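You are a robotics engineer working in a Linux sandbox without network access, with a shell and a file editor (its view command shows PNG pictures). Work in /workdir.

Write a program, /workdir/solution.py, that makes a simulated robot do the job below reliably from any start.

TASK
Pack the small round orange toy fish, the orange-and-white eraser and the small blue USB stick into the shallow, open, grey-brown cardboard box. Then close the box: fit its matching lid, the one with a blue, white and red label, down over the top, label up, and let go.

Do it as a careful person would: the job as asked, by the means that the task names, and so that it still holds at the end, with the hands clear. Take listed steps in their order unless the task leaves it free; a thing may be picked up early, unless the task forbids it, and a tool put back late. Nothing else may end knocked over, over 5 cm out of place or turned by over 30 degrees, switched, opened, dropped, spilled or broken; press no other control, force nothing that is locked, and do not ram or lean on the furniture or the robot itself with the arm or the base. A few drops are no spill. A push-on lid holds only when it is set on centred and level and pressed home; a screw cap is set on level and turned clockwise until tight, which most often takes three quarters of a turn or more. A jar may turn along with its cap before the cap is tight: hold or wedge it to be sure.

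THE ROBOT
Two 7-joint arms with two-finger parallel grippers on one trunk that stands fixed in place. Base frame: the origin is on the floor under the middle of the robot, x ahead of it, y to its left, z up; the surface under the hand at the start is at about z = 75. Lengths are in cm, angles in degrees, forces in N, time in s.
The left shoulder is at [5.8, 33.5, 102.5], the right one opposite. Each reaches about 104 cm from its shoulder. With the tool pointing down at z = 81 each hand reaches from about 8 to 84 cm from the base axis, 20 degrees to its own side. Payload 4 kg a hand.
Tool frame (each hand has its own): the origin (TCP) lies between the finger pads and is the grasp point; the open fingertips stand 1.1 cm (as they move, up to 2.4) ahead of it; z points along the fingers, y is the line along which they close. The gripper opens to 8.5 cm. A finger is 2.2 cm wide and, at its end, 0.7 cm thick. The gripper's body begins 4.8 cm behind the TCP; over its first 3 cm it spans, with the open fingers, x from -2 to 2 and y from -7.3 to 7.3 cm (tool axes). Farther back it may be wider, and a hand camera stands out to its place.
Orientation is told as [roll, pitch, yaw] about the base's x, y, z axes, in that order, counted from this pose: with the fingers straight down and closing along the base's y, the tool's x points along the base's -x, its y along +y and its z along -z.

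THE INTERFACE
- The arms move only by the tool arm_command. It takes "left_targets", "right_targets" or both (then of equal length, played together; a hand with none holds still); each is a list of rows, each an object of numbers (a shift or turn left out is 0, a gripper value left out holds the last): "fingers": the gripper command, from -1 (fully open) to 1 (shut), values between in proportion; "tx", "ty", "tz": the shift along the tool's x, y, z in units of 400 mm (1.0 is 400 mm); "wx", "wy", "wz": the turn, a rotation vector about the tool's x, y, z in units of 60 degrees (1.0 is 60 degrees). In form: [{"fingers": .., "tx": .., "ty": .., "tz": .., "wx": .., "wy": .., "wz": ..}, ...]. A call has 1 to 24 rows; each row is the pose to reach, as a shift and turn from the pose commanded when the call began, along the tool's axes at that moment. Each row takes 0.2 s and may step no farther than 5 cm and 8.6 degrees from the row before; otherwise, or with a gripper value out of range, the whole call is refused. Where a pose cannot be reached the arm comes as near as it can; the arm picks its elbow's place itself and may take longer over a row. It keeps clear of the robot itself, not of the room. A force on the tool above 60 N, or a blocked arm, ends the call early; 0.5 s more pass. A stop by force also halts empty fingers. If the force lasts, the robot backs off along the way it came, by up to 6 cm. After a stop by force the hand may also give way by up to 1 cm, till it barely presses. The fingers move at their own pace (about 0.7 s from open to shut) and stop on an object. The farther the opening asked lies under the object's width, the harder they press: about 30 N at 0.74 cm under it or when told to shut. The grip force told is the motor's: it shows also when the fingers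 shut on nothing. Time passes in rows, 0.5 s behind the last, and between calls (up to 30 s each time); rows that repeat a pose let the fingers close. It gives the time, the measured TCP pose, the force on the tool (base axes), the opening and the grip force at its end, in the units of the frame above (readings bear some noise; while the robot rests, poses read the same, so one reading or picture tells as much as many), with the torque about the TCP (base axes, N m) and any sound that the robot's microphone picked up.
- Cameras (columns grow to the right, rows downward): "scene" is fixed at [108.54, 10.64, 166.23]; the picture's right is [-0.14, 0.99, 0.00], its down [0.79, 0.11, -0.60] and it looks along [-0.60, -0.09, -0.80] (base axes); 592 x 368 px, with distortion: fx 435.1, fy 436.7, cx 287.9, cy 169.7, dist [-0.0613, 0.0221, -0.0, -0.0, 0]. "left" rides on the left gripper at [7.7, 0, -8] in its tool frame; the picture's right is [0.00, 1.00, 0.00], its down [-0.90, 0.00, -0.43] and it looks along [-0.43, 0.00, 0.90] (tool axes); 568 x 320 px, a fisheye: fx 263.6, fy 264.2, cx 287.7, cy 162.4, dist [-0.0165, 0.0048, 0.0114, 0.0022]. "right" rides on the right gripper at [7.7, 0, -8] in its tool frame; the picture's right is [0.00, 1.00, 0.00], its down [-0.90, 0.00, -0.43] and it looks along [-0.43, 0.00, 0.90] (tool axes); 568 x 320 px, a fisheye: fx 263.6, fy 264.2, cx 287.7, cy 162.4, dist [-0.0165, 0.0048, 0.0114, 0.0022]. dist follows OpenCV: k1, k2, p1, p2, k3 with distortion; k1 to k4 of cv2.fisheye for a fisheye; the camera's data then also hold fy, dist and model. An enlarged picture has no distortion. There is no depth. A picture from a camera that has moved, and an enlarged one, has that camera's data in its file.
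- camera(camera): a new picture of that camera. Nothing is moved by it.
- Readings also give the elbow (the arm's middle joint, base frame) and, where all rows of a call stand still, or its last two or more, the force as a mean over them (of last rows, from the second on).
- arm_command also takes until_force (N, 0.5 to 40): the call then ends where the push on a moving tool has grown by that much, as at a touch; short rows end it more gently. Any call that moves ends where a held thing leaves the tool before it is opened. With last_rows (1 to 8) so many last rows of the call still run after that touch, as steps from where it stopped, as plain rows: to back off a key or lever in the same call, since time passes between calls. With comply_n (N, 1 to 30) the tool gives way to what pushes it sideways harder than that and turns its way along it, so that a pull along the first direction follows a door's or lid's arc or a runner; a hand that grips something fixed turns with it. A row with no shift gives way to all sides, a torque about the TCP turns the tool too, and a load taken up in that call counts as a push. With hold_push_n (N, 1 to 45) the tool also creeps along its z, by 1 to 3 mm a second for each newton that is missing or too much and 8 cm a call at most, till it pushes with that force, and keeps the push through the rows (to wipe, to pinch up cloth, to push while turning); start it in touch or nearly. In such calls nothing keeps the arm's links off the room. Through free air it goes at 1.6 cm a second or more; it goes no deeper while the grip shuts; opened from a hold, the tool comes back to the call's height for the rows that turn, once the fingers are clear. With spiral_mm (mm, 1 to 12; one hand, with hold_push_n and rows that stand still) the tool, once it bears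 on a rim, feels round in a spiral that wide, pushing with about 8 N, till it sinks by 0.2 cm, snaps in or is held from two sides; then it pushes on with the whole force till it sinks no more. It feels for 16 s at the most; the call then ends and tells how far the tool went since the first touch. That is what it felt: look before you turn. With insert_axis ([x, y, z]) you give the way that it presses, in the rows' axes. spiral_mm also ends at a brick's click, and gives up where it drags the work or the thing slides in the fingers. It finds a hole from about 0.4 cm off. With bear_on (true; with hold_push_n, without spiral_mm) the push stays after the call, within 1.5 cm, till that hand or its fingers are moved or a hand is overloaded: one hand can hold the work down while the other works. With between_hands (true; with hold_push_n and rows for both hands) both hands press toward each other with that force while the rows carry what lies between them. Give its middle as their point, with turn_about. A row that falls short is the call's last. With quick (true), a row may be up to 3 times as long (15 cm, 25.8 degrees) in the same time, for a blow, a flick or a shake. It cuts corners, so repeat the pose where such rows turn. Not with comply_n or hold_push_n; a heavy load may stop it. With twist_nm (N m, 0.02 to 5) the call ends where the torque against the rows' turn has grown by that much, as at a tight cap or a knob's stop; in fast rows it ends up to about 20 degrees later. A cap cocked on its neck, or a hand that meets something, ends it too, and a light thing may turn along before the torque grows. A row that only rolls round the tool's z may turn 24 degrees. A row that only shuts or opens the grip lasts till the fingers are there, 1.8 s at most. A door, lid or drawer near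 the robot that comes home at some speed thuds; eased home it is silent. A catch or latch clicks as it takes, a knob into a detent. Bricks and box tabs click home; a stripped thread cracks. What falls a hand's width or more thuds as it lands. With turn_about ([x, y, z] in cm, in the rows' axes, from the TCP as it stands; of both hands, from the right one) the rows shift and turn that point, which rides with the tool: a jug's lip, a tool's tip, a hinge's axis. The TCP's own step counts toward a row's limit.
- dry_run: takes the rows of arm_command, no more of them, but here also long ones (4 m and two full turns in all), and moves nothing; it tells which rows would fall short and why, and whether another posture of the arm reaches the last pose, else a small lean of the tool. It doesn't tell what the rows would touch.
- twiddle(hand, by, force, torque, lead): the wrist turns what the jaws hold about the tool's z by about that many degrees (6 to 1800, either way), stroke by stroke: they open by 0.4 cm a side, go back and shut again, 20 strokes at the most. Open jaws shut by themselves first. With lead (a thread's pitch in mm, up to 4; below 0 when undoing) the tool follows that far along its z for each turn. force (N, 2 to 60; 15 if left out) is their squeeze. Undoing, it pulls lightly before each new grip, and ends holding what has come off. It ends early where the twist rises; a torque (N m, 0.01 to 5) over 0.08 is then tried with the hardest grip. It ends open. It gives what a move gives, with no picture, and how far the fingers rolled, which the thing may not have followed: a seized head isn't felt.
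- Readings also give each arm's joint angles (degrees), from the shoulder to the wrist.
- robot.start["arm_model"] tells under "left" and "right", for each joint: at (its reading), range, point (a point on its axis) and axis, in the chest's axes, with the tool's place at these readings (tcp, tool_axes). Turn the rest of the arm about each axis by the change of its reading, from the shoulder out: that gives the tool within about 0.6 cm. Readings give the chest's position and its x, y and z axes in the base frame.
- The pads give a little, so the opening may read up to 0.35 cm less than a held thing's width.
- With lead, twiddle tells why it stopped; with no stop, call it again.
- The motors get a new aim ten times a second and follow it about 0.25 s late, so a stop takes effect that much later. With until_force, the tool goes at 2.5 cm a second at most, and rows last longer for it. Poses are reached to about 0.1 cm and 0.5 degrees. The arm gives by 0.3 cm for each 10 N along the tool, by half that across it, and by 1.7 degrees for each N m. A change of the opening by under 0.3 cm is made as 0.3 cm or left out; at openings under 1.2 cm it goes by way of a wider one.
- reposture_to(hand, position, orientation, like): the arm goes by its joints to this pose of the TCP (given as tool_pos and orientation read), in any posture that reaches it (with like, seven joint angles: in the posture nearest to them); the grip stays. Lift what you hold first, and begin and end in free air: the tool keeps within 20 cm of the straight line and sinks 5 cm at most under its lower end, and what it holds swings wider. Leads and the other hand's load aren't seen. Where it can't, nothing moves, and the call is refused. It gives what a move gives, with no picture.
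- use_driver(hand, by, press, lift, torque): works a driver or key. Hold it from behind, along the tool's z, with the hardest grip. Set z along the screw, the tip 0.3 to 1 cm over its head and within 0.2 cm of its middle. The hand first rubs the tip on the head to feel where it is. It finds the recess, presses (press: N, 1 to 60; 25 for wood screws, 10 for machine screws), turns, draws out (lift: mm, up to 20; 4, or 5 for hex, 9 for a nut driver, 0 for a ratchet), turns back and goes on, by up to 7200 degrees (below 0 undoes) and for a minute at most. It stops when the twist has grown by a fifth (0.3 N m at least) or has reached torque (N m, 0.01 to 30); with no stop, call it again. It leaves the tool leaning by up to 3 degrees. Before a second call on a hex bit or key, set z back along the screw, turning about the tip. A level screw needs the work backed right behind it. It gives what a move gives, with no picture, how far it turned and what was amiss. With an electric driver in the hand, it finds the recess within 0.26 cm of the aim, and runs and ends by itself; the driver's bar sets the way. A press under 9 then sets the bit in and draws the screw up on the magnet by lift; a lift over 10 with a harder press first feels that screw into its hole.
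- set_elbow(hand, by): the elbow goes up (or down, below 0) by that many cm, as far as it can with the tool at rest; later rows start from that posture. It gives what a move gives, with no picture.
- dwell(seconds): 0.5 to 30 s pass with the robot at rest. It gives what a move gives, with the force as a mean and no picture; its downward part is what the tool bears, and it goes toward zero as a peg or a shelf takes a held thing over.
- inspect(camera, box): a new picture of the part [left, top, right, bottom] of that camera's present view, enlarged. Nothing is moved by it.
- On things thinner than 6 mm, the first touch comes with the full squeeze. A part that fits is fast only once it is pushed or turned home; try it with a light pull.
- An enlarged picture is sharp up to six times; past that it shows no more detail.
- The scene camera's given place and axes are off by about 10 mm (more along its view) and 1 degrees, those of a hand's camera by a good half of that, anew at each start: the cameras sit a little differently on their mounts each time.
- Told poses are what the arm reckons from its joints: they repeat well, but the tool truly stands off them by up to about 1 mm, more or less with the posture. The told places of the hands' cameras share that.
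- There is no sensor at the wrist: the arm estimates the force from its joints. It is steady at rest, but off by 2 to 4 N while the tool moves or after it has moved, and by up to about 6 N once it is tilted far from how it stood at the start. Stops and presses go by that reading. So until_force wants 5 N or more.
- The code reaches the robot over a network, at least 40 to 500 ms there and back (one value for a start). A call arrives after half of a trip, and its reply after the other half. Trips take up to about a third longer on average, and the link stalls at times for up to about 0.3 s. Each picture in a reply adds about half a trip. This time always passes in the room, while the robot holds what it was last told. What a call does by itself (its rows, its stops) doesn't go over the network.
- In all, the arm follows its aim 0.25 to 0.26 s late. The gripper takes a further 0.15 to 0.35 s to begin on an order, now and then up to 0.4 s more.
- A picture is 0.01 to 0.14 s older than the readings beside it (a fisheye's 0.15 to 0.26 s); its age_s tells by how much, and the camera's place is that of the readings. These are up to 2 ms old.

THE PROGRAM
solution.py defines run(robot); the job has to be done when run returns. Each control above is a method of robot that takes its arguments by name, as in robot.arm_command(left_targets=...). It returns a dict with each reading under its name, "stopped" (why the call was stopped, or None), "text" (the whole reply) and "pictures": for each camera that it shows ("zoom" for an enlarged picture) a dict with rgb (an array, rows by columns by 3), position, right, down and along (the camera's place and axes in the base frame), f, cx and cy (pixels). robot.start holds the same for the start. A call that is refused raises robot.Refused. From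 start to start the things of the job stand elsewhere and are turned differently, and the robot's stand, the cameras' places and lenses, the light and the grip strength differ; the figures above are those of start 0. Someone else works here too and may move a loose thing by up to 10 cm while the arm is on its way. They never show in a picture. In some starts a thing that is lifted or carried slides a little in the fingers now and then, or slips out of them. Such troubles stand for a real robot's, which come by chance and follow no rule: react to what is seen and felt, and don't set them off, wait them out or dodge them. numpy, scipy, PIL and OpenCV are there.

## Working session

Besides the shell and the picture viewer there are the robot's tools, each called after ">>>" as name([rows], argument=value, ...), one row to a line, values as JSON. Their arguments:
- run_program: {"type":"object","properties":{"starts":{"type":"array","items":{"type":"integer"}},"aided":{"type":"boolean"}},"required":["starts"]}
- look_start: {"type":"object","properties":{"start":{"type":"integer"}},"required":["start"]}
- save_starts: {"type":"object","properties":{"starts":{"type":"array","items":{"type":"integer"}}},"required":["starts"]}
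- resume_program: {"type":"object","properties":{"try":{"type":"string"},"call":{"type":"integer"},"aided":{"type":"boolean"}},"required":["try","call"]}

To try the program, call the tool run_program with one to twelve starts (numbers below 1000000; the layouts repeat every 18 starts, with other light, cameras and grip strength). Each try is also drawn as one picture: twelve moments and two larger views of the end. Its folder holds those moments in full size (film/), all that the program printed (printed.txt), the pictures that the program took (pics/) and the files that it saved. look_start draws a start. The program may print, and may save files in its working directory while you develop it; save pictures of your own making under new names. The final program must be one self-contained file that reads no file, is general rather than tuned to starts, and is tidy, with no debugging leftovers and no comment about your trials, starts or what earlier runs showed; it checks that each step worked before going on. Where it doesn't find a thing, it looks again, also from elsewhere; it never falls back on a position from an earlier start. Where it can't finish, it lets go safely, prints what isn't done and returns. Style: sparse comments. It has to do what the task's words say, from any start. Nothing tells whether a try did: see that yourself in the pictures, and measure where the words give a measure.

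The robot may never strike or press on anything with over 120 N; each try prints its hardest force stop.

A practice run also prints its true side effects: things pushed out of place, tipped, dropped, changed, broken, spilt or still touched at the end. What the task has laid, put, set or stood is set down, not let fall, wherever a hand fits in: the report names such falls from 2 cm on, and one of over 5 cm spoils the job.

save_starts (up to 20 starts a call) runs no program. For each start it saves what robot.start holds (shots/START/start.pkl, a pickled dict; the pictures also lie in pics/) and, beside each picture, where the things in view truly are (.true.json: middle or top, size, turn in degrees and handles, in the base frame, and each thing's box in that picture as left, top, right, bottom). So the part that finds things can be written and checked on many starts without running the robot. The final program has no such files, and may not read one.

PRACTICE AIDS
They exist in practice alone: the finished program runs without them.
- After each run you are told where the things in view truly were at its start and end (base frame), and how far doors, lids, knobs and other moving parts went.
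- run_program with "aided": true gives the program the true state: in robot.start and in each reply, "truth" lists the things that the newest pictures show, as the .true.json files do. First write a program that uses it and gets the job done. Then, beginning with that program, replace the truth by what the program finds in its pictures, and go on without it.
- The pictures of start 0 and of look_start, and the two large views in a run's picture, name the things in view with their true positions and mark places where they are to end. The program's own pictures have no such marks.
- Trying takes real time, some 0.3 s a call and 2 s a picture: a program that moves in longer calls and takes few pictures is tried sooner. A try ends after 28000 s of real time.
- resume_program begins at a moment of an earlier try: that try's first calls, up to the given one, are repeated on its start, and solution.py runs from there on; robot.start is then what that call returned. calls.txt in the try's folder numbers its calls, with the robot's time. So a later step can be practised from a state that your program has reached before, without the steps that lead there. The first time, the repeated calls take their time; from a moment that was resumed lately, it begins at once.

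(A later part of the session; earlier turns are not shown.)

View /workdir/view/sc0.png

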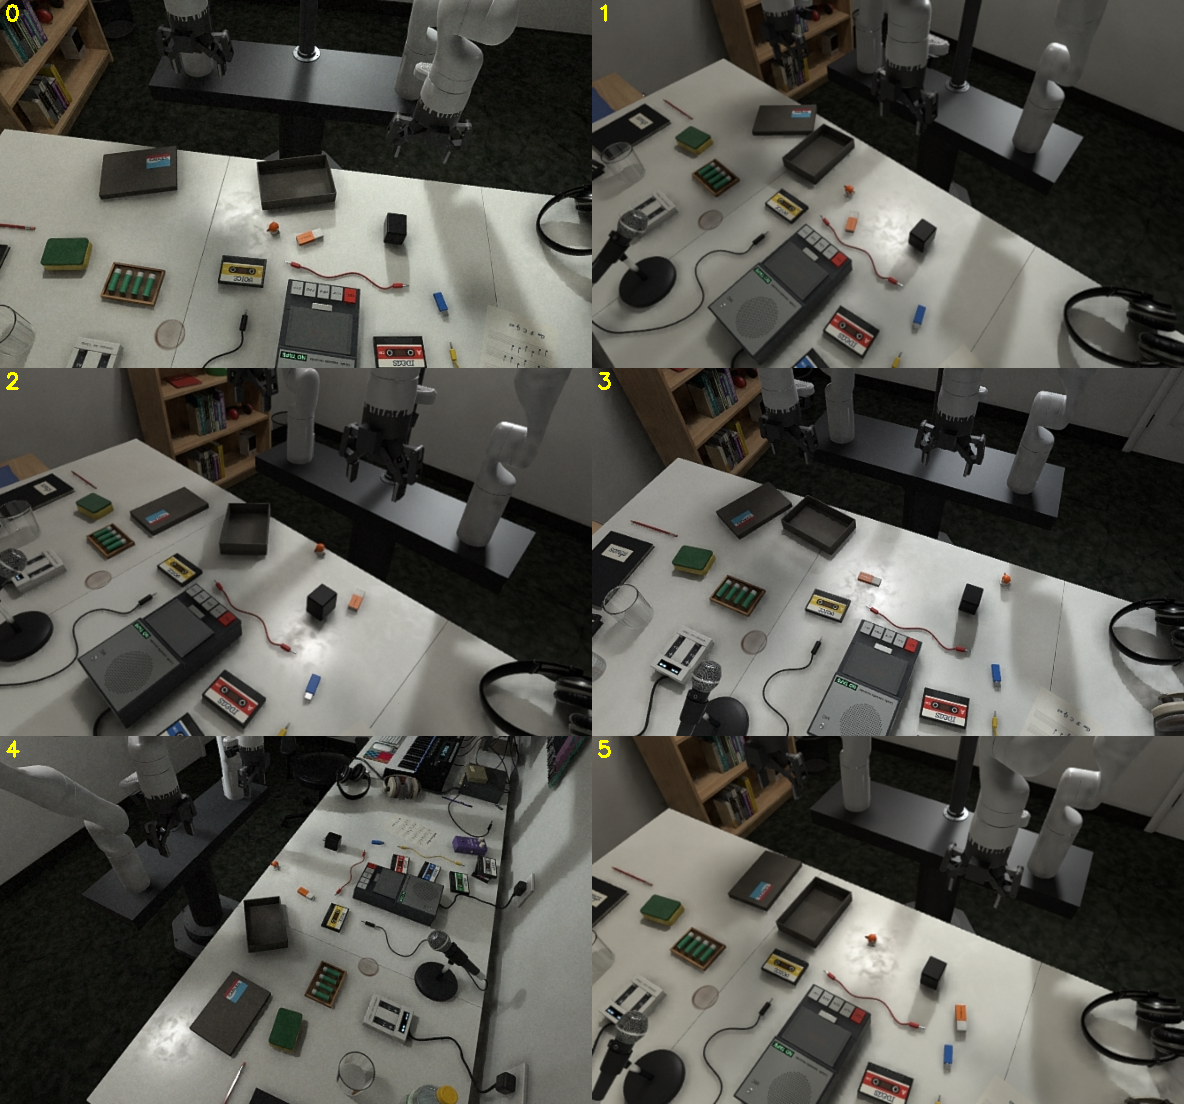

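View /workdir/view/sc1.png

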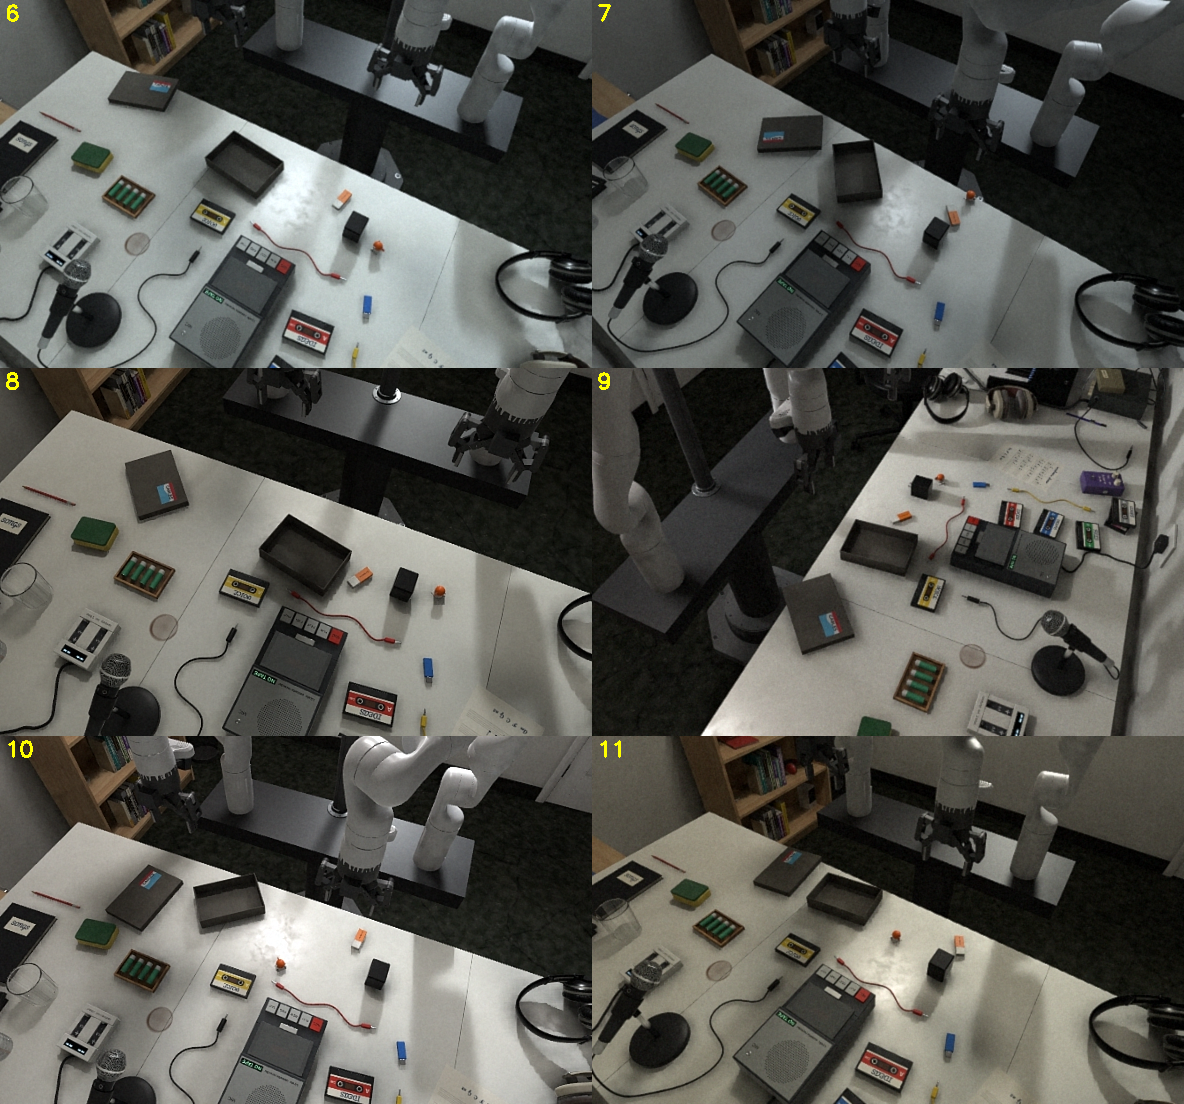

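View /workdir/view/sc2.png

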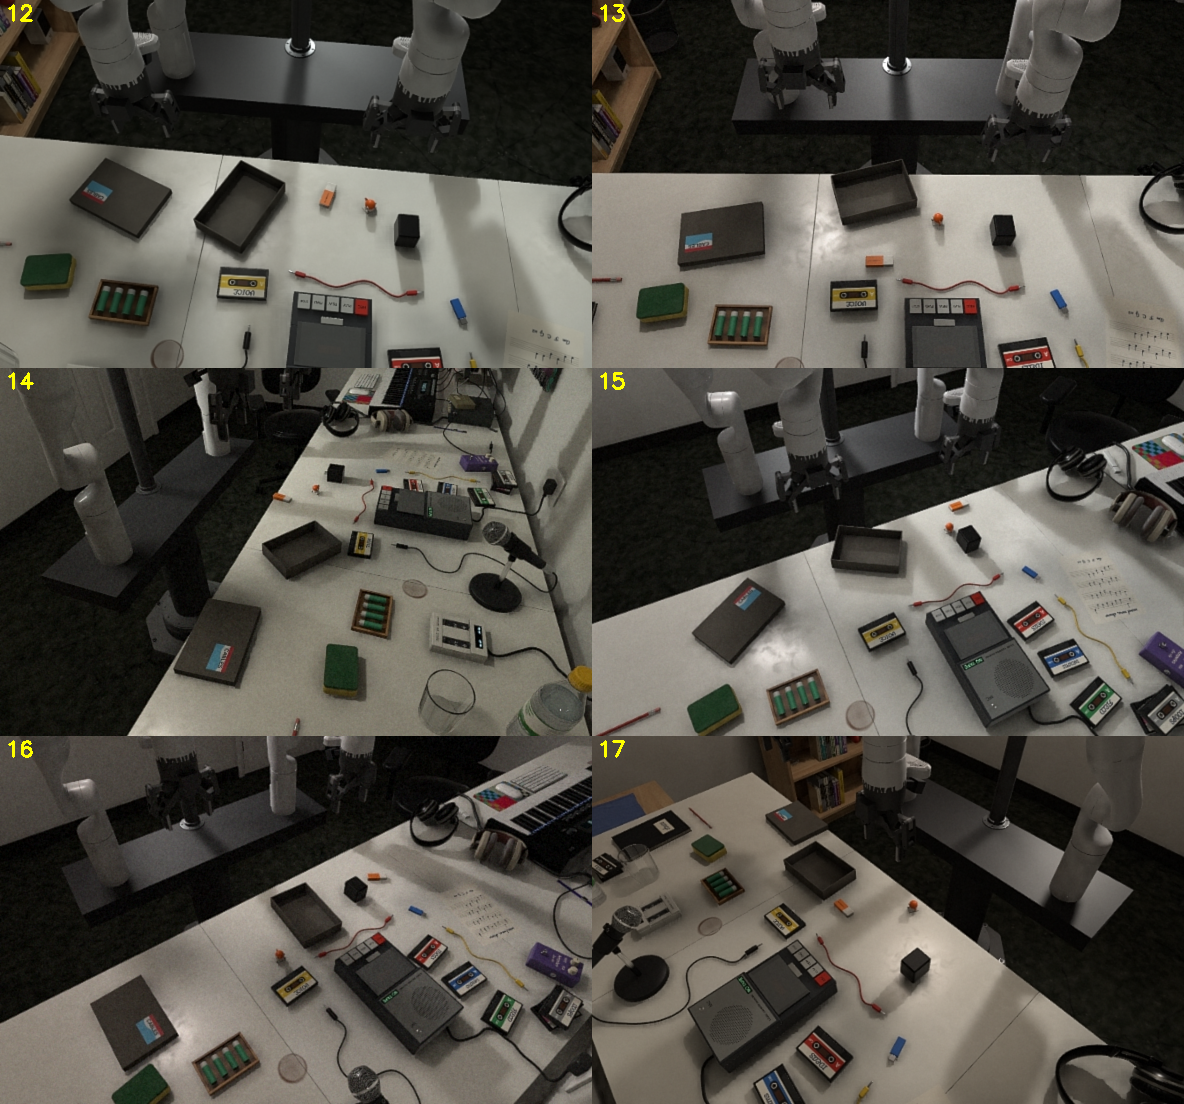

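```bash
cd /workdir; cat > dev/base0.py <<'E'
import numpy as np, cv2, time, pickle
from scipy.spatial.transform import Rotation as Rot
np.set_printoptions(precision=2, suppress=True, linewidth=150)
R0=np.diag([-1.,1.,-1.])
def rz(a): return Rot.from_euler('z',a,degrees=True).as_matrix()
def ry(a): return Rot.from_euler('y',a,degrees=True).as_matrix()
def ori(yaw,lean=0): return rz(yaw)@ry(lean)@R0
class Bot:
    def __init__(s,robot):
        s.r=robot; s.last=robot.start; s.cmd={h:s.pose(h) for h in('left','right')}
    def pose(s,h):
        return np.array(s.last[h+'_tool_pos'],float), Rot.from_euler('xyz',s.last[h+'_orientation'],degrees=True).as_matrix()@R0
    def sync(s):
        s.cmd={h:s.pose(h) for h in('left','right')}
    def row(s,h,p,R,f=None):
        p0,Q=s.cmd[h]; t=Q.T@(p-p0)/40; w=Rot.from_matrix(Q.T@R).as_rotvec(degrees=True)/60
        d=dict(zip(('tx','ty','tz','wx','wy','wz'),map(float,[*t,*w])))
        if f is not None: d['fingers']=f
        return d
    def move(s,tg,step=4.,astep=7.,f=None,hold=0,**kw):
        n=1;P={}
        for h,(p,R) in tg.items():
            p0,Q=s.cmd[h]; p=np.array(p,float); R=Q if R is None else R
            w=Rot.from_matrix(Q.T@R).as_rotvec(); P[h]=(p0,Q,p,w)
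            n=max(n,int(np.ceil(np.linalg.norm(p-p0)/step)),int(np.ceil(np.degrees(np.linalg.norm(w))/astep)))
        fr=[(i+1)/n for i in range(n)]+[1]*hold
        at=lambda h,u:(P[h][0]+(P[h][2]-P[h][0])*u,P[h][1]@Rot.from_rotvec(P[h][3]*u).as_matrix())
        for k in range(0,len(fr),24):
            ch=fr[k:k+24]
            s.last=s.r.arm_command(**{h+'_targets':[s.row(h,*at(h,u),f) for u in ch] for h in tg},**kw)
            for h in tg: s.cmd[h]=at(h,ch[-1])
            if s.last['stopped']:
                print('STOP',s.last['stopped']); s.sync(); break
        return s.last
    def show(s,tag,hs=('left','right')):
        L=s.last
        for h in hs: print(tag,h[0],'t',L['t'],L[h+'_tool_pos'],L[h+'_orientation'],'cmd',s.cmd[h][0],'F',L[h+'_force'],'w',L[h+'_width'],'q',L[h+'_joint angles'])
    def truth(s,*names,cam='scene'):
        r=s.r.camera(camera=cam); T={t['name']:t for t in r['truth']} if isinstance(r['truth'],list) else r['truth']
        for n in names:
            t=T.get(n); print('   ',n,t and (t['centre'],t['yaw'],t['tilt'],t['foot_top_z']))
        return T
LID='cardboard box lid'; BOX='flat cardboard box'
E
cat > dev/e1.py <<'E'
def run(robot):
    b=Bot(robot)
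    print(type(robot.start['truth']), str(robot.start['truth'])[:400])
    T=b.truth(LID,BOX); c=np.array(T[LID]['centre']); y=T[LID]['yaw']
    yaw=(y-90+90)%180-90
    if yaw>20: yaw-=180
    t0=time.time()
    r=b.move({'right':([c[0],c[1],82],ori(yaw))}); print(time.time()-t0, r.keys(), r['text'], r.get('pictures',{}).keys()); b.show('above',['right'])
    robot.camera(camera='right')
    r=b.move({'right':([c[0],c[1],76],ori(yaw))},step=0.5,until_force=6); print(r['text']); b.show('touch',['right'])
    b.truth(LID)
    p,R=b.cmd['right']
    r=b.move({'right':(p,R)},hold=3,hold_push_n=8); print(r['text']); b.show('push',['right']); b.sync()
    p,R=b.cmd['right']
    r=b.move({'right':(p+[0,5,0],R)},step=0.8,hold_push_n=8); b.show('drag',['right']); b.truth(LID); b.sync()
    p,R=b.cmd['right']
    r=b.move({'right':(p,rz(-40)@R)},astep=3,hold_push_n=8); b.show('twist',['right']); b.truth(LID); b.sync()
    p,R=b.cmd['right']
    r=b.move({'right':(p+[3,0,0],R)},step=0.8,hold_push_n=8); b.show('drag',['right']); b.truth(LID); b.sync()
    p,R=b.cmd['right']
    r=b.move({'right':(p+[0,0,15],R)}); b.show('up',['right']); b.truth(LID)
    robot.camera(camera='right')
    r=robot.inspect(camera='right',box=[184,60,384,260]); print({k:(v if k!='rgb' else v.shape) for k,v in r['pictures']['zoom'].items()})
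    T=b.truth(BOX); bx=T[BOX]['box']
    r=robot.inspect(camera='scene',box=[bx[0]-5,bx[1]-5,bx[2]+5,bx[3]+5]); print({k:(v if k!='rgb' else v.shape) for k,v in r['pictures']['zoom'].items()})
    print(r['text'])
    print(robot.dry_run(left_targets=[{'tx':-1.5}]))
E
cat dev/base0.py dev/e1.py > solution.py
```

```text
(no output)
```

>>> run_program(starts=[0], aided=true)

```text
start 0: the program crashed; ended at 19 s after 17 calls; force stops 0; side effects: none; picture: runs/002_start0/film.png
truly, at the start (base frame, cm): toy fish middle [60.3, 0.2, 76.5], turned -140.0 degrees; flat cardboard box middle [46.8, 3.4, 76.9], turned 107.0 degrees; eraser middle [60.9, 8.7, 75.6], turned 120.0 degrees; usb stick middle [72.1, 38.3, 75.4], turned -70.0 degrees; cardboard box lid middle [49.2, -36.7, 75.9], turned 107.0 degrees; spare power adapter middle [57.0, 28.0, 77.6], turned -90.0 degrees; patch lead plug middle [69.7, 29.8, 75.5], turned -171.0 degrees; recorder record key middle [75.5, 18.4, 80.6], slid to -0.0 (shut 0.0, open 0.3); patch lead middle [69.3, 17.9, 75.3]; recorder play key middle [75.5, 15.7, 80.6], slid to -0.0 (shut 0.0, open 0.3); recorder rewind key middle [75.5, 13.0, 80.6], slid to -0.0 (shut 0.0, open 0.3); recorder forward key middle [75.5, 10.3, 80.6], slid to -0.0 (shut 0.0, open 0.3); recorder stop key middle [75.5, 7.6, 80.6], slid to -0.0 (shut 0.0, open 0.3); patch lead plug middle [68.1, 5.7, 75.5], turned -11.0 degrees; recorder lid middle [82.7, 13.0, 80.8], turned to -0.0 degrees (shut 0.0, open 95.0); cassette middle [84.0, 29.5, 75.6], turned -82.0 degrees
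truly, at the end (base frame, cm): toy fish middle [60.3, 0.2, 76.5], turned -140.0 degrees; flat cardboard box middle [46.8, 3.4, 76.9], turned 107.0 degrees; eraser middle [60.9, 8.7, 75.6], turned 120.0 degrees; usb stick middle [72.1, 38.3, 75.4], turned -70.0 degrees; cardboard box lid middle [52.0, -37.2, 75.9], turned 101.0 degrees; spare power adapter middle [57.0, 28.0, 77.6], turned -90.0 degrees; sponge middle [74.0, -45.0, 76.6]; patch lead plug middle [69.7, 29.8, 75.5], turned -171.0 degrees; rechargeable battery middle [78.0, -32.1, 76.1], turned -90.0 degrees; rechargeable battery middle [78.0, -29.5, 76.1], turned -90.0 degrees; rechargeable battery middle [78.0, -26.9, 76.1], turned -90.0 degrees; wooden tray middle [78.0, -28.0, 75.6], turned -90.0 degrees; rechargeable battery middle [78.0, -24.3, 76.1], turned -90.0 degrees; recorder record key middle [75.5, 18.4, 80.6], slid to -0.0 (shut 0.0, open 0.3); patch lead middle [69.3, 17.9, 75.3]; recorder play key middle [75.5, 15.7, 80.6], slid to -0.0 (shut 0.0, open 0.3)
truly, parts that move: recorder record key slides from 0 (shut) to 3 (open) mm: -0 at the start, -0 to -0 on the way, -0 at the end; recorder play key slides from 0 (shut) to 3 (open) mm: -0 at the start, -0 to -0 on the way, -0 at the end; recorder rewind key slides from 0 (shut) to 3 (open) mm: -0 at the start, -0 to -0 on the way, -0 at the end; recorder forward key slides from 0 (shut) to 3 (open) mm: -0 at the start, -0 to -0 on the way, -0 at the end; recorder stop key slides from 0 (shut) to 3 (open) mm: -0 at the start, -0 to -0 on the way, -0 at the end; recorder lid turns from 0 (shut) to 95 (open) degrees: -0 at the start, -0 to -0 on the way, -0 at the end
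-0.1, -0.1]
left_force: [0.9, -0.2, -0.9]
left_mean force: [0.78, -0.26, -0.92]
left_moment: [-0.04, 0.04, -0.01]
left_width: 8.51
left_gripper_force: 0.1
left_joint angles: [-17.1, 28.4, -36.4, 82.0, 17.1, 75.0, 159.7]
left_elbow: [24.6, 39.4, 139.71]
right_tool_pos: [49.25, -36.75, 78.01]
right_orientation: [-0.2, -0.2, 16.7]
right_force: [-0.7, -0.8, 7.9]
right_mean force: [-0.6, -0.58, 7.23]
right_moment: [0.02, 0.1, 0.02]
right_width: 8.57
right_gripper_force: 1.0
right_joint angles: [-32.3, 47.3, -42.2, 107.4, 45.9, 43.6, 160.8]
right_elbow: [31.51, -50.01, 131.29]
right joints allow a turn about the tool's z of: [360.0, -30.0]
chest position: [-0.02, 0.01, 102.48]
chest axes: [[1.0, 0.0, 0.0002], [0.0, 1.0, -0.0001], [-0.0002, 0.0001, 1.0]]
push r t 7.5 [49.25, -36.75, 78.01] [-0.2, -0.2, 16.7] cmd [ 49.21 -36.72  78.08] F [-0.7, -0.8, 7.9] w 8.57 q [-32.3, 47.3, -42.2, 107.4, 45.9, 43.6, 160.8]
drag r t 9.7 [49.32, -31.89, 78.0] [-0.4, -0.3, 16.6] cmd [ 49.25 -31.75  78.01] F [0.7, -3.7, 7.9] w 8.57 q [-25.4, 46.9, -41.6, 107.8, 45.8, 43.2, 154.1]
    cardboard box lid ([50.2, -37.1, 75.9], 108.0, 0, [75.0, 76.9])
twist r t 13.6 [49.37, -31.64, 78.01] [-0.2, 0.0, -22.5] cmd [ 49.32 -31.89  78.  ] F [0.8, 1.2, 7.4] w 8.6 q [-19.7, 43.9, -32.4, 107.4, 36.0, 39.5, 123.3]
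    cardboard box lid ([49.3, -37.0, 75.9], 101.0, 0, [75.0, 76.9])
drag r t 15.4 [52.17, -31.75, 78.01] [-0.5, 0.3, -22.9] cmd [ 52.37 -31.64  78.01] F [-3.5, -0.6, 8.7] w 8.6 q [-19.2, 46.5, -32.7, 101.3, 35.2, 43.4, 125.0]
    cardboard box lid ([52.0, -37.2, 75.9], 101.0, 0, [75.0, 76.9])
up r t 17.3 [52.13, -31.76, 92.58] [-0.3, 0.3, -22.9] cmd [ 52.17 -31.75  93.01] F [-0.1, 0.2, -1.8] w 8.51 q [-25.1, 34.1, -42.0, 92.6, 25.0, 63.4, 133.5]
    cardboard box lid ([52.0, -37.2, 75.9], 101.0, 0, [75.0, 76.9])
{'position': array([ 45.1 , -28.79, 100.53]), 'right': array([ 0.39,  0.92, -0.01]), 'down': array([ 0.83, -0.35,  0.42]), 'along': array([ 0.39, -0.17, -0.91]), 'f': 669.8, 'cx': 295.6, 'cy': 291.3, 'age_s': 0.186, 'rgb': (568, 568, 3)}
    flat cardboard box ([46.8, 3.4, 76.9], 107.0, 0, [75.0, 78.8])
Traceback (most recent call last):
  File "solution.py", line 67, in run
    T=b.truth(BOX); bx=T[BOX]['box']
                       ~~~~~~^^^^^^^
KeyError: 'box'
```

```bash
cd /workdir; ls -R runs/002_start0; head -c 3500 runs/002_start0/printed.txt; cat runs/002_start0/calls.txt | cut -c1-200
```

```text
runs/002_start0:
calls.txt
film
film.png
pics
printed.txt
solution.py

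runs/002_start0/film:
00_0s.png
01_0s.png
02_6s.png
03_6s.png
04_6s.png
05_10s.png
06_14s.png
07_16s.png
08_18s.png
09_18s.png
10_19s.png
11_19s.png

runs/002_start0/pics:
000_left.json
000_left.png
000_right.json
000_right.png
000_scene.json
000_scene.png
001_scene.json
001_scene.png
003_right.json
003_right.png
006_scene.json
006_scene.png
009_scene.json
009_scene.png
011_scene.json
011_scene.png
013_scene.json
013_scene.png
015_scene.json
015_scene.png
016_right.json
016_right.png
017_zoom.json
017_zoom.png
018_scene.json
018_scene.png
<class 'list'> [{'name': 'toy fish', 'centre': [60.3, 0.2, 76.5], 'size': [2.9, 2.4, 3.0], 'yaw': -140.0, 'tilt': 0, 'foot_top_z': [75.0, 78.0]}, {'name': 'flat cardboard box', 'centre': [46.8, 3.4, 76.9], 'size': [18.2, 12.2, 3.8], 'yaw': 107.0, 'tilt': 0, 'foot_top_z': [75.0, 78.8]}, {'name': 'eraser', 'centre': [60.9, 8.7, 75.6], 'size': [6.2, 2.2, 1.2], 'yaw': 120.0, 'tilt': 0, 'foot_top_z': [75.0, 76.2]}, {
    cardboard box lid ([49.2, -36.7, 75.9], 107.0, 0, [75.0, 76.9])
    flat cardboard box ([46.8, 3.4, 76.9], 107.0, 0, [75.0, 78.8])
2.570378303527832 dict_keys(['stopped', 'text', 't', 'left_tool_pos', 'left_orientation', 'left_force', 'left_moment', 'left_width', 'left_gripper_force', 'left_joint angles', 'left_elbow', 'right_tool_pos', 'right_orientation', 'right_force', 'right_moment', 'right_width', 'right_gripper_force', 'right_joint angles', 'right_elbow', "right joints allow a turn about the tool's z of", 'chest position', 'chest axes', 'truth', 'pictures']) t: 2.6
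left_tool_pos: [52.99, 28.28, 100.83]
left_orientation: [0.0, -0.2, -0.1]
left_force: [1.3, -0.1, -0.3]
left_moment: [-0.01, 0.14, 0.0]
left_width: 8.51
left_gripper_force: 0.0
left_joint angles: [-17.1, 28.4, -36.4, 82.1, 17.1, 75.0, 159.7]
left_elbow: [24.6, 39.4, 139.71]
right_tool_pos: [49.17, -36.65, 81.95]
right_orientation: [0.3, 0.0, 16.9]
right_force: [1.5, 0.0, -1.6]
right_moment: [0.1, 0.28, -0.02]
right_width: 8.51
right_gripper_force: 0.0
right_joint angles: [-35.0, 43.9, -46.5, 105.6, 41.2, 49.1, 164.8]
right_elbow: [29.2, -50.1, 133.12]
right joints allow a turn about the tool's z of: [360.0, -30.0]
chest position: [-0.0, 0.0, 102.48]
chest axes: [[1.0, 0.0, 0.0], [0.0, 1.0, 0.0], [0.0, 0.0, 1.0]] dict_keys([])
above r t 2.6 [49.17, -36.65, 81.95] [0.3, 0.0, 16.9] cmd [ 49.2 -36.7  82. ] F [1.5, 0.0, -1.6] w 8.51 q [-35.0, 43.9, -46.5, 105.6, 41.2, 49.1, 164.8]
STOP stopped in row 10 (right hand): the force on the tool changed by as much as was asked; the commanded pose now lies on the row's line, as far along as the tool got
t: 5.7
left_tool_pos: [52.99, 28.27, 100.82]
left_orientation: [0.0, -0.1, -0.1]
left_force: [0.7, -0.2, -0.9]
left_moment: [-0.05, 0.01, -0.02]
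left_width: 8.51
left_gripper_force: 0.0
left_joint angles: [-17.1, 28.4, -36.4, 82.0, 17.1, 75.0, 159.7]
left_elbow: [24.6, 39.4, 139.71]
right_tool_pos: [49.21, -36.72, 78.08]
right_orientation: [0.0, -0.1, 16.8]
right_force: [1.1, 0.3, -0.5]
right_moment: [0.09, 0.12, 0.05]
right_width: 8.51
right_gripper_force: 0.5
right_joint angles: [-32.5, 47.3, -42.5, 107.3, 45.6, 43.9, 161.1]
right_elbow: [31.49, -50.1, 131.29]
right joints allow a turn about the tool's z of: [360.0, -30.0]
chest position: [-0.0, 0.0, 102.48]
chest axes: [[1.0, 0.0, 0.0], [0.0, 1.0, 0.0], [0.0, 0.0, 1.0]]
stopped in row 10 (right hand): the force on the tool changed by as much as was asked; the commanded pose now lies on the row's line, as far along as the tool got
touch r t 5.7 [49.21, -36.72, 78.08] [0.0, -0.1, 16.8] cmd [ 49.21 -36.72  78.08] F [1.1, 0.3, -0.5] w 8.51 q [-32.5, 47.3, -42.5, 107.3, 45.6, 43.9, 161.1]
    cardboard box lid ([50.1, -41.9, 75.9], 108.0, 0, [75.0, 76.9])
t: 7.5
left_tool_pos: [52.97, 28.27, 100.83]
left_orientation: [0.0, -0.1, -0.1]
left_force: [0.9, -0.2, -0.9]
left_mean force: [0.78, -0.26, -0.92]
left_moment: [-0.04, 0.04, -0.01]
left_width: 8.51
left_gripper_force: 0.1
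left_joint angles: [-17.1, 28.4, -36.4, 82.0, 17.1, 75.0, 159.7]
left_elbow: [24.6, 39.4, 139.71]
ri1 0.1 s camera
2 2.6 s arm_command
3 2.8 s camera
4 5.7 s arm_command
5 5.9 s camera
6 7.5 s arm_command
7 9.7 s arm_command
8 9.9 s camera
9 13.6 s arm_command
10 13.8 s camera
11 15.4 s arm_command
12 15.7 s camera
13 17.3 s arm_command
14 17.5 s camera
15 17.9 s camera
16 18.2 s inspect
17 18.6 s camera
```

View /workdir/runs/002_start0/film.png

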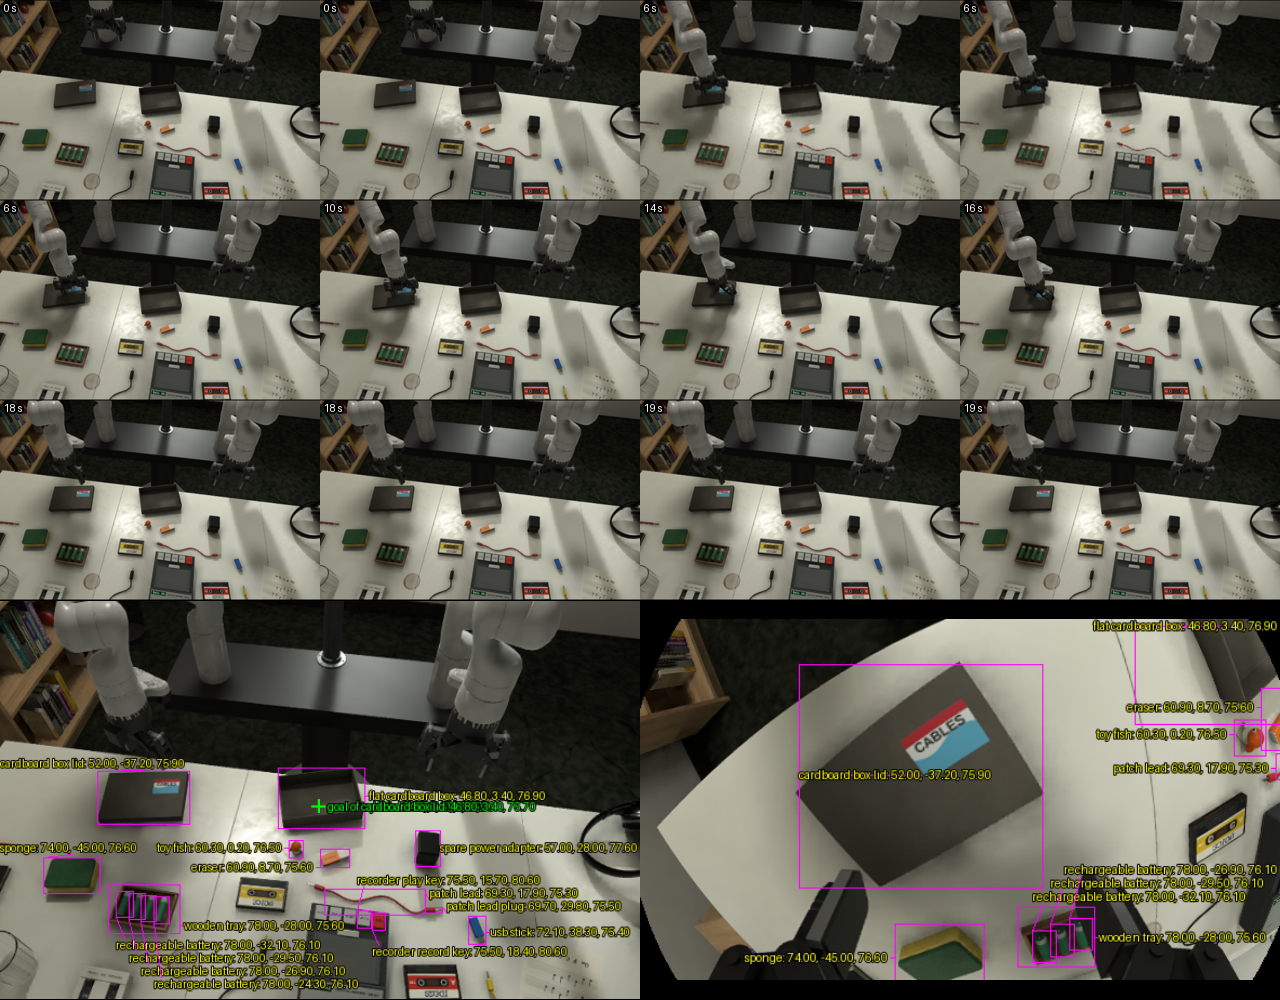

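View /workdir/runs/002_start0/pics/017_zoom.png

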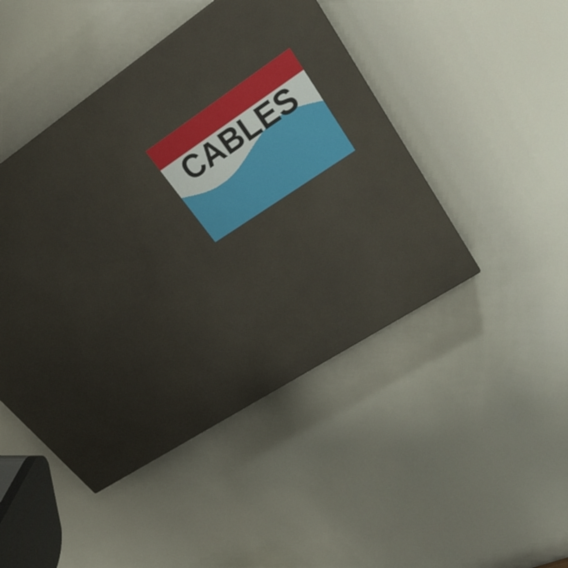

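```bash
cd /workdir; cat > dev/kin0.py <<'E'
import numpy as np, pickle
from scipy.spatial.transform import Rotation as Rot
np.set_printoptions(precision=3, suppress=True, linewidth=150)
R0=np.diag([-1.,1.,-1.])
# nominal mount from told camera poses
for s in range(0,18,3):
    d=pickle.load(open(f'shots/{s}/start.pkl','rb'))
    for h in ('left','right'):
        p=d['pictures'][h]; m=d['arm_model'][h]
        R=Rot.from_euler('xyz',d[h+'_orientation'],degrees=True).as_matrix()@R0
        print(s,h,R.T@(p['position']-d[h+'_tool_pos']),R.T@p['along'],R.T@p['right'],p['f'],p['fy'],p['cx'],p['cy'],p['dist'],p['rgb'].shape)
    p=d['pictures']['scene']; print('   scene',p['f'],p['fy'],p['cx'],p['cy'],p['dist'],p['rgb'].shape)
E
python3 dev/kin0.py; cat runs/002_start0/pics/017_zoom.json; cat runs/002_start0/pics/016_right.json
```

```text
0 left [ 7.676 -0.003 -7.883] [-0.431  0.     0.902] [-0.002  1.    -0.001] 263.6 264.2 287.7 162.4 [-0.017  0.005  0.011  0.002] (320, 568, 3)
0 right [ 7.682 -0.047 -7.977] [-0.43  -0.     0.903] [-0.001  1.    -0.   ] 263.6 264.2 287.7 162.4 [-0.017  0.005  0.011  0.002] (320, 568, 3)
   scene 435.1 436.7 287.9 169.7 [-0.061  0.022 -0.    -0.     0.   ] (368, 592, 3)
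3 left [ 7.65   0.007 -7.88 ] [-0.432 -0.     0.902] [-0.  1. -0.] 263.6 264.2 287.7 162.4 [-0.017  0.005  0.011  0.002] (320, 568, 3)
3 right [ 7.71  -0.037 -7.96 ] [-0.432 -0.     0.902] [0.001 1.    0.001] 263.6 264.2 287.7 162.4 [-0.017  0.005  0.011  0.002] (320, 568, 3)
   scene 383.6 385.0 287.9 169.7 [-0.061  0.022 -0.    -0.     0.   ] (368, 592, 3)
6 left [ 7.67  0.02 -7.87] [-0.429  0.002  0.903] [ 0.002  1.    -0.001] 263.6 264.2 287.7 162.4 [-0.017  0.005  0.011  0.002] (320, 568, 3)
6 right [ 7.686 -0.053 -7.963] [-0.429  0.002  0.903] [ 0.003  1.    -0.001] 263.6 264.2 287.7 162.4 [-0.017  0.005  0.011  0.002] (320, 568, 3)
   scene 397.6 399.0 287.9 169.7 [-0.061  0.022 -0.    -0.     0.   ] (368, 592, 3)
9 left [ 7.65 -0.06 -7.83] [-0.431  0.001  0.903] [ 0.002  1.    -0.001] 263.6 264.2 287.7 162.4 [-0.017  0.005  0.011  0.002] (320, 568, 3)
9 right [ 7.746 -0.006 -7.914] [-0.431  0.     0.902] [0.001 1.    0.   ] 263.6 264.2 287.7 162.4 [-0.017  0.005  0.011  0.002] (320, 568, 3)
   scene 492.6 494.3 287.9 169.7 [-0.061  0.022 -0.    -0.     0.   ] (368, 592, 3)
12 left [ 7.73  -0.003 -7.89 ] [-0.43   0.     0.903] [0.001 1.    0.   ] 263.6 264.2 287.7 162.4 [-0.017  0.005  0.011  0.002] (320, 568, 3)
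12 right [ 7.68   0.017 -7.95 ] [-0.431  0.001  0.902] [ 0.  1. -0.] 263.6 264.2 287.7 162.4 [-0.017  0.005  0.011  0.002] (320, 568, 3)
   scene 472.7 474.3 287.9 169.7 [-0.061  0.022 -0.    -0.     0.   ] (368, 592, 3)
15 left [ 7.666  0.016 -7.893] [-0.432  0.002  0.902] [ 0.     1.    -0.002] 263.6 264.2 287.7 162.4 [-0.017  0.005  0.011  0.002] (320, 568, 3)
15 right [ 7.72 -0.03 -7.95] [-0.432  0.001  0.902] [-0.001  1.    -0.002] 263.6 264.2 287.7 162.4 [-0.017  0.005  0.011  0.002] (320, 568, 3)
   scene 400.3 401.7 287.9 169.7 [-0.061  0.022 -0.    -0.     0.   ] (368, 592, 3)
{"position": [45.1, -28.79, 100.53], "right": [0.3907, 0.9205, -0.0057], "down": [0.8346, -0.3516, 0.4242], "along": [0.3884, -0.1705, -0.9056], "f": 669.8, "cx": 295.6, "cy": 291.3, "age_s": 0.186}{"position": [45.1, -28.79, 100.54], "right": [0.3907, 0.9205, -0.0056], "down": [0.8345, -0.3516, 0.4245], "along": [0.3887, -0.1706, -0.9055], "f": 263.6, "cx": 287.7, "cy": 162.4, "fy": 264.2, "dist": [-0.0165, 0.0048, 0.0114, 0.0022], "model": "fisheye", "age_s": 0.17}
```

```bash
cd /workdir; cat > dev/e2.py <<'E'
def hands(c,Q,w,th=(20,20)):
    u,n=Q[:,0],Q[:,2]; out={}
    for h,sg,t in(('left',1,th[0]),('right',-1,th[1])):
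        t=np.radians(t); z=-n*np.cos(t)-sg*u*np.sin(t); x=-sg*u*np.cos(t)+n*np.sin(t)
        out[h]=(c+sg*w*u-1.1*x-1.1*z,np.c_[x,np.cross(z,x),z])
    return out
def run(robot):
    b=Bot(robot)
    T=b.truth(LID,BOX); c=np.array(T[LID]['centre']); y=T[LID]['yaw']
    b.move({'right':([c[0],c[1],84],ori(0))}); b.move({'right':([c[0],c[1],79.5],ori(0))})
    b.move({'right':([c[0],c[1],92],ori(0))})
    T=b.truth(LID,BOX); c=np.array(T[LID]['centre']); y=T[LID]['yaw']%180
    c[2]=76.1; Q=rz(y); w=9.5
    H=hands(c+[0,0,10],Q,w+1.5)
    b.move({'right':H['right']}); b.move({'left':H['left']}); b.show('above')
    b.move(hands(c,Q,w+1.5),step=2); b.show('down'); b.truth(LID)
    for d in (0.3,0,-0.15,-0.3):
        b.move(hands(c,Q,w+d),step=0.4,hold=3); b.show('sq%.2f'%d)
    b.truth(LID); robot.camera(camera='left'); robot.camera(camera='right')
    w-=0.3
    b.move(hands(c+[0,0,8],Q,w),step=1.5,hold=2); b.show('lift'); T=b.truth(LID,BOX)
    cb=np.array(T[BOX]['centre']); cb[2]=84
    b.move(hands(cb,Q,w),step=2.5,hold=2); b.show('carry'); T=b.truth(LID,BOX,cam='left')
    robot.inspect(camera='scene',box=[240,120,360,220])
    off=np.array(T[BOX]['centre'])-T[LID]['centre']; off[2]=0; cb+=off
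    for z in (80.3,79.8,79.3,78.8,78.4,78.1):
        cb[2]=z; b.move(hands(cb,Q,w),step=1,hold=3); b.show('z%.1f'%z); b.truth(LID,BOX,cam='left')
    b.move(hands(cb,Q,w+1.5),step=0.5); b.truth(LID,BOX,cam='left')
    b.move(hands(cb+[0,0,15],Q,w+3)); b.truth(LID,BOX,cam='left')
    robot.inspect(camera='scene',box=[240,120,360,220])
E
cat dev/base0.py dev/e2.py > solution.py
```

```text
(no output)
```

>>> run_program(starts=[0], aided=true)

```text
start 0: the program ran to its end; ended at 47 s after 38 calls; force stops 0; side effects: none; picture: runs/003_start0/film.png
truly, at the start (base frame, cm): toy fish middle [60.3, 0.2, 76.5], turned -140.0 degrees; flat cardboard box middle [46.8, 3.4, 76.9], turned 107.0 degrees; eraser middle [60.9, 8.7, 75.6], turned 120.0 degrees; usb stick middle [72.1, 38.3, 75.4], turned -70.0 degrees; cardboard box lid middle [49.2, -36.7, 75.9], turned 107.0 degrees; spare power adapter middle [57.0, 28.0, 77.6], turned -90.0 degrees; patch lead plug middle [69.7, 29.8, 75.5], turned -171.0 degrees; recorder record key middle [75.5, 18.4, 80.6], slid to -0.0 (shut 0.0, open 0.3); patch lead middle [69.3, 17.9, 75.3]; recorder play key middle [75.5, 15.7, 80.6], slid to -0.0 (shut 0.0, open 0.3); recorder rewind key middle [75.5, 13.0, 80.6], slid to -0.0 (shut 0.0, open 0.3); recorder forward key middle [75.5, 10.3, 80.6], slid to -0.0 (shut 0.0, open 0.3); recorder stop key middle [75.5, 7.6, 80.6], slid to -0.0 (shut 0.0, open 0.3); patch lead plug middle [68.1, 5.7, 75.5], turned -11.0 degrees; recorder lid middle [82.7, 13.0, 80.8], turned to -0.0 degrees (shut 0.0, open 95.0); cassette middle [84.0, 29.5, 75.6], turned -82.0 degrees
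truly, at the end (base frame, cm): toy fish middle [60.3, 0.2, 76.5], turned -140.0 degrees; flat cardboard box middle [46.8, 3.5, 76.9], turned 107.0 degrees; eraser middle [60.9, 8.7, 75.6], turned 120.0 degrees; usb stick middle [72.1, 38.3, 75.4], turned -70.0 degrees; cardboard box lid middle [46.8, 3.4, 78.1], turned 107.0 degrees; spare power adapter middle [57.0, 28.0, 77.6], turned -90.0 degrees; cassette middle [71.5, -5.0, 75.6], turned -87.0 degrees; patch lead plug middle [68.1, 5.7, 75.5], turned -11.0 degrees; patch lead middle [69.3, 17.9, 75.3]; recorder stop key middle [75.5, 7.6, 80.6], slid to -0.0 (shut 0.0, open 0.3); recorder forward key middle [75.5, 10.3, 80.6], slid to -0.0 (shut 0.0, open 0.3); patch lead plug middle [69.7, 29.8, 75.5], turned -171.0 degrees; recorder play key middle [75.5, 15.7, 80.6], slid to -0.0 (shut 0.0, open 0.3); recorder record key middle [75.5, 18.4, 80.6], slid to -0.0 (shut 0.0, open 0.3); recorder rewind key middle [75.5, 13.0, 80.6], slid to -0.0 (shut 0.0, open 0.3); rechargeable battery middle [78.0, -24.3, 76.1], turned -90.0 degrees
truly, parts that move: recorder record key slides from 0 (shut) to 3 (open) mm: -0 at the start, -0 to -0 on the way, -0 at the end; recorder play key slides from 0 (shut) to 3 (open) mm: -0 at the start, -0 to -0 on the way, -0 at the end; recorder rewind key slides from 0 (shut) to 3 (open) mm: -0 at the start, -0 to -0 on the way, -0 at the end; recorder forward key slides from 0 (shut) to 3 (open) mm: -0 at the start, -0 to -0 on the way, -0 at the end; recorder stop key slides from 0 (shut) to 3 (open) mm: -0 at the start, -0 to -0 on the way, -0 at the end; recorder lid turns from 0 (shut) to 95 (open) degrees: -0 at the start, -0 to -0 on the way, -0 at the end; notebook cover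 turns from 0 (shut) to 178 (open) degrees: -0 at the start, -0 to -0 on the way, -0 at the end
ardboard box ([46.8, 3.4, 76.9], 107.0, 0, [75.0, 78.8])
z79.8 l t 34.5 [43.66, 13.68, 80.51] [-0.1, 19.9, 106.7] cmd [43.7  13.55 80.46] F [-0.9, 4.8, 1.2] w 8.51 q [-4.7, 35.7, -26.8, 121.9, -5.3, 14.4, 62.2]
z79.8 r t 34.5 [49.92, -6.92, 80.44] [0.0, 19.8, -72.9] cmd [49.9  -6.75 80.46] F [1.5, -4.2, 1.6] w 8.51 q [0.2, 47.9, -30.5, 94.4, 3.6, 40.5, 82.9]
    cardboard box lid ([46.8, 3.4, 79.8], 107.0, 1, [78.7, 80.8])
    flat cardboard box ([46.8, 3.4, 76.9], 107.0, 0, [75.0, 78.8])
z79.3 l t 36.3 [43.68, 13.69, 80.07] [0.0, 20.0, 106.7] cmd [43.7  13.55 79.96] F [-1.7, 4.0, 4.2] w 8.51 q [-4.8, 36.4, -26.8, 122.0, -5.1, 13.6, 62.3]
z79.3 r t 36.3 [49.92, -6.95, 79.94] [-0.1, 19.8, -73.0] cmd [49.9  -6.75 79.96] F [1.3, -3.2, 0.4] w 8.51 q [0.3, 48.4, -30.3, 94.5, 3.8, 40.0, 82.9]
    cardboard box lid ([46.8, 3.4, 79.5], 107.0, 2, [78.2, 80.7])
    flat cardboard box ([46.8, 3.4, 76.9], 107.0, 0, [75.0, 78.8])
z78.8 l t 38.2 [43.7, 13.7, 79.67] [0.0, 20.0, 106.7] cmd [43.7  13.55 79.46] F [-2.1, 3.7, 4.4] w 8.51 q [-4.6, 37.0, -26.7, 122.1, -5.0, 12.9, 62.3]
z78.8 r t 38.2 [49.91, -6.94, 79.44] [0.0, 19.8, -72.9] cmd [49.9  -6.75 79.46] F [1.6, -3.5, 0.0] w 8.51 q [0.4, 48.8, -30.2, 94.8, 4.0, 39.2, 83.0]
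    cardboard box lid ([46.8, 3.4, 79.2], 107.0, 3, [77.7, 80.7])
    flat cardboard box ([46.8, 3.4, 76.9], 107.0, 0, [75.0, 78.8])
z78.4 l t 40.1 [43.68, 13.67, 79.0] [0.1, 20.0, 106.7] cmd [43.7  13.55 79.06] F [-0.7, 2.4, 0.5] w 8.51 q [-4.3, 38.0, -26.3, 122.3, -4.8, 11.9, 62.4]
z78.4 r t 40.1 [49.9, -6.91, 79.03] [0.1, 19.8, -72.8] cmd [49.9  -6.75 79.06] F [1.8, -2.9, 0.8] w 8.51 q [0.5, 49.2, -30.1, 95.0, 4.1, 38.5, 83.1]
    cardboard box lid ([46.8, 3.4, 78.9], 107.0, 4, [77.3, 80.6])
    flat cardboard box ([46.8, 3.5, 76.9], 107.0, 0, [75.0, 78.8])
z78.1 l t 42.1 [43.67, 13.71, 78.79] [0.0, 20.0, 106.8] cmd [43.7  13.55 78.76] F [0.0, 3.2, 0.3] w 8.51 q [-4.2, 38.3, -26.2, 122.5, -4.7, 11.3, 62.4]
z78.1 r t 42.1 [49.86, -6.85, 78.86] [0.1, 19.8, -72.8] cmd [49.9  -6.75 78.76] F [1.4, -3.4, 2.8] w 8.51 q [0.5, 49.4, -30.1, 95.0, 4.2, 38.3, 83.1]
    cardboard box lid ([46.8, 3.5, 78.8], 107.0, 4, [77.2, 80.4])
    flat cardboard box ([46.8, 3.5, 76.9], 107.0, 0, [75.0, 78.8])
    cardboard box lid ([46.8, 3.4, 78.1], 107.0, 0, [77.2, 79.1])
    flat cardboard box ([46.8, 3.5, 76.9], 107.0, 0, [75.0, 78.8])
    cardboard box lid ([46.8, 3.4, 78.1], 107.0, 0, [77.2, 79.1])
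    flat cardboard box ([46.8, 3.5, 76.9], 107.0, 0, [75.0, 78.8])
```

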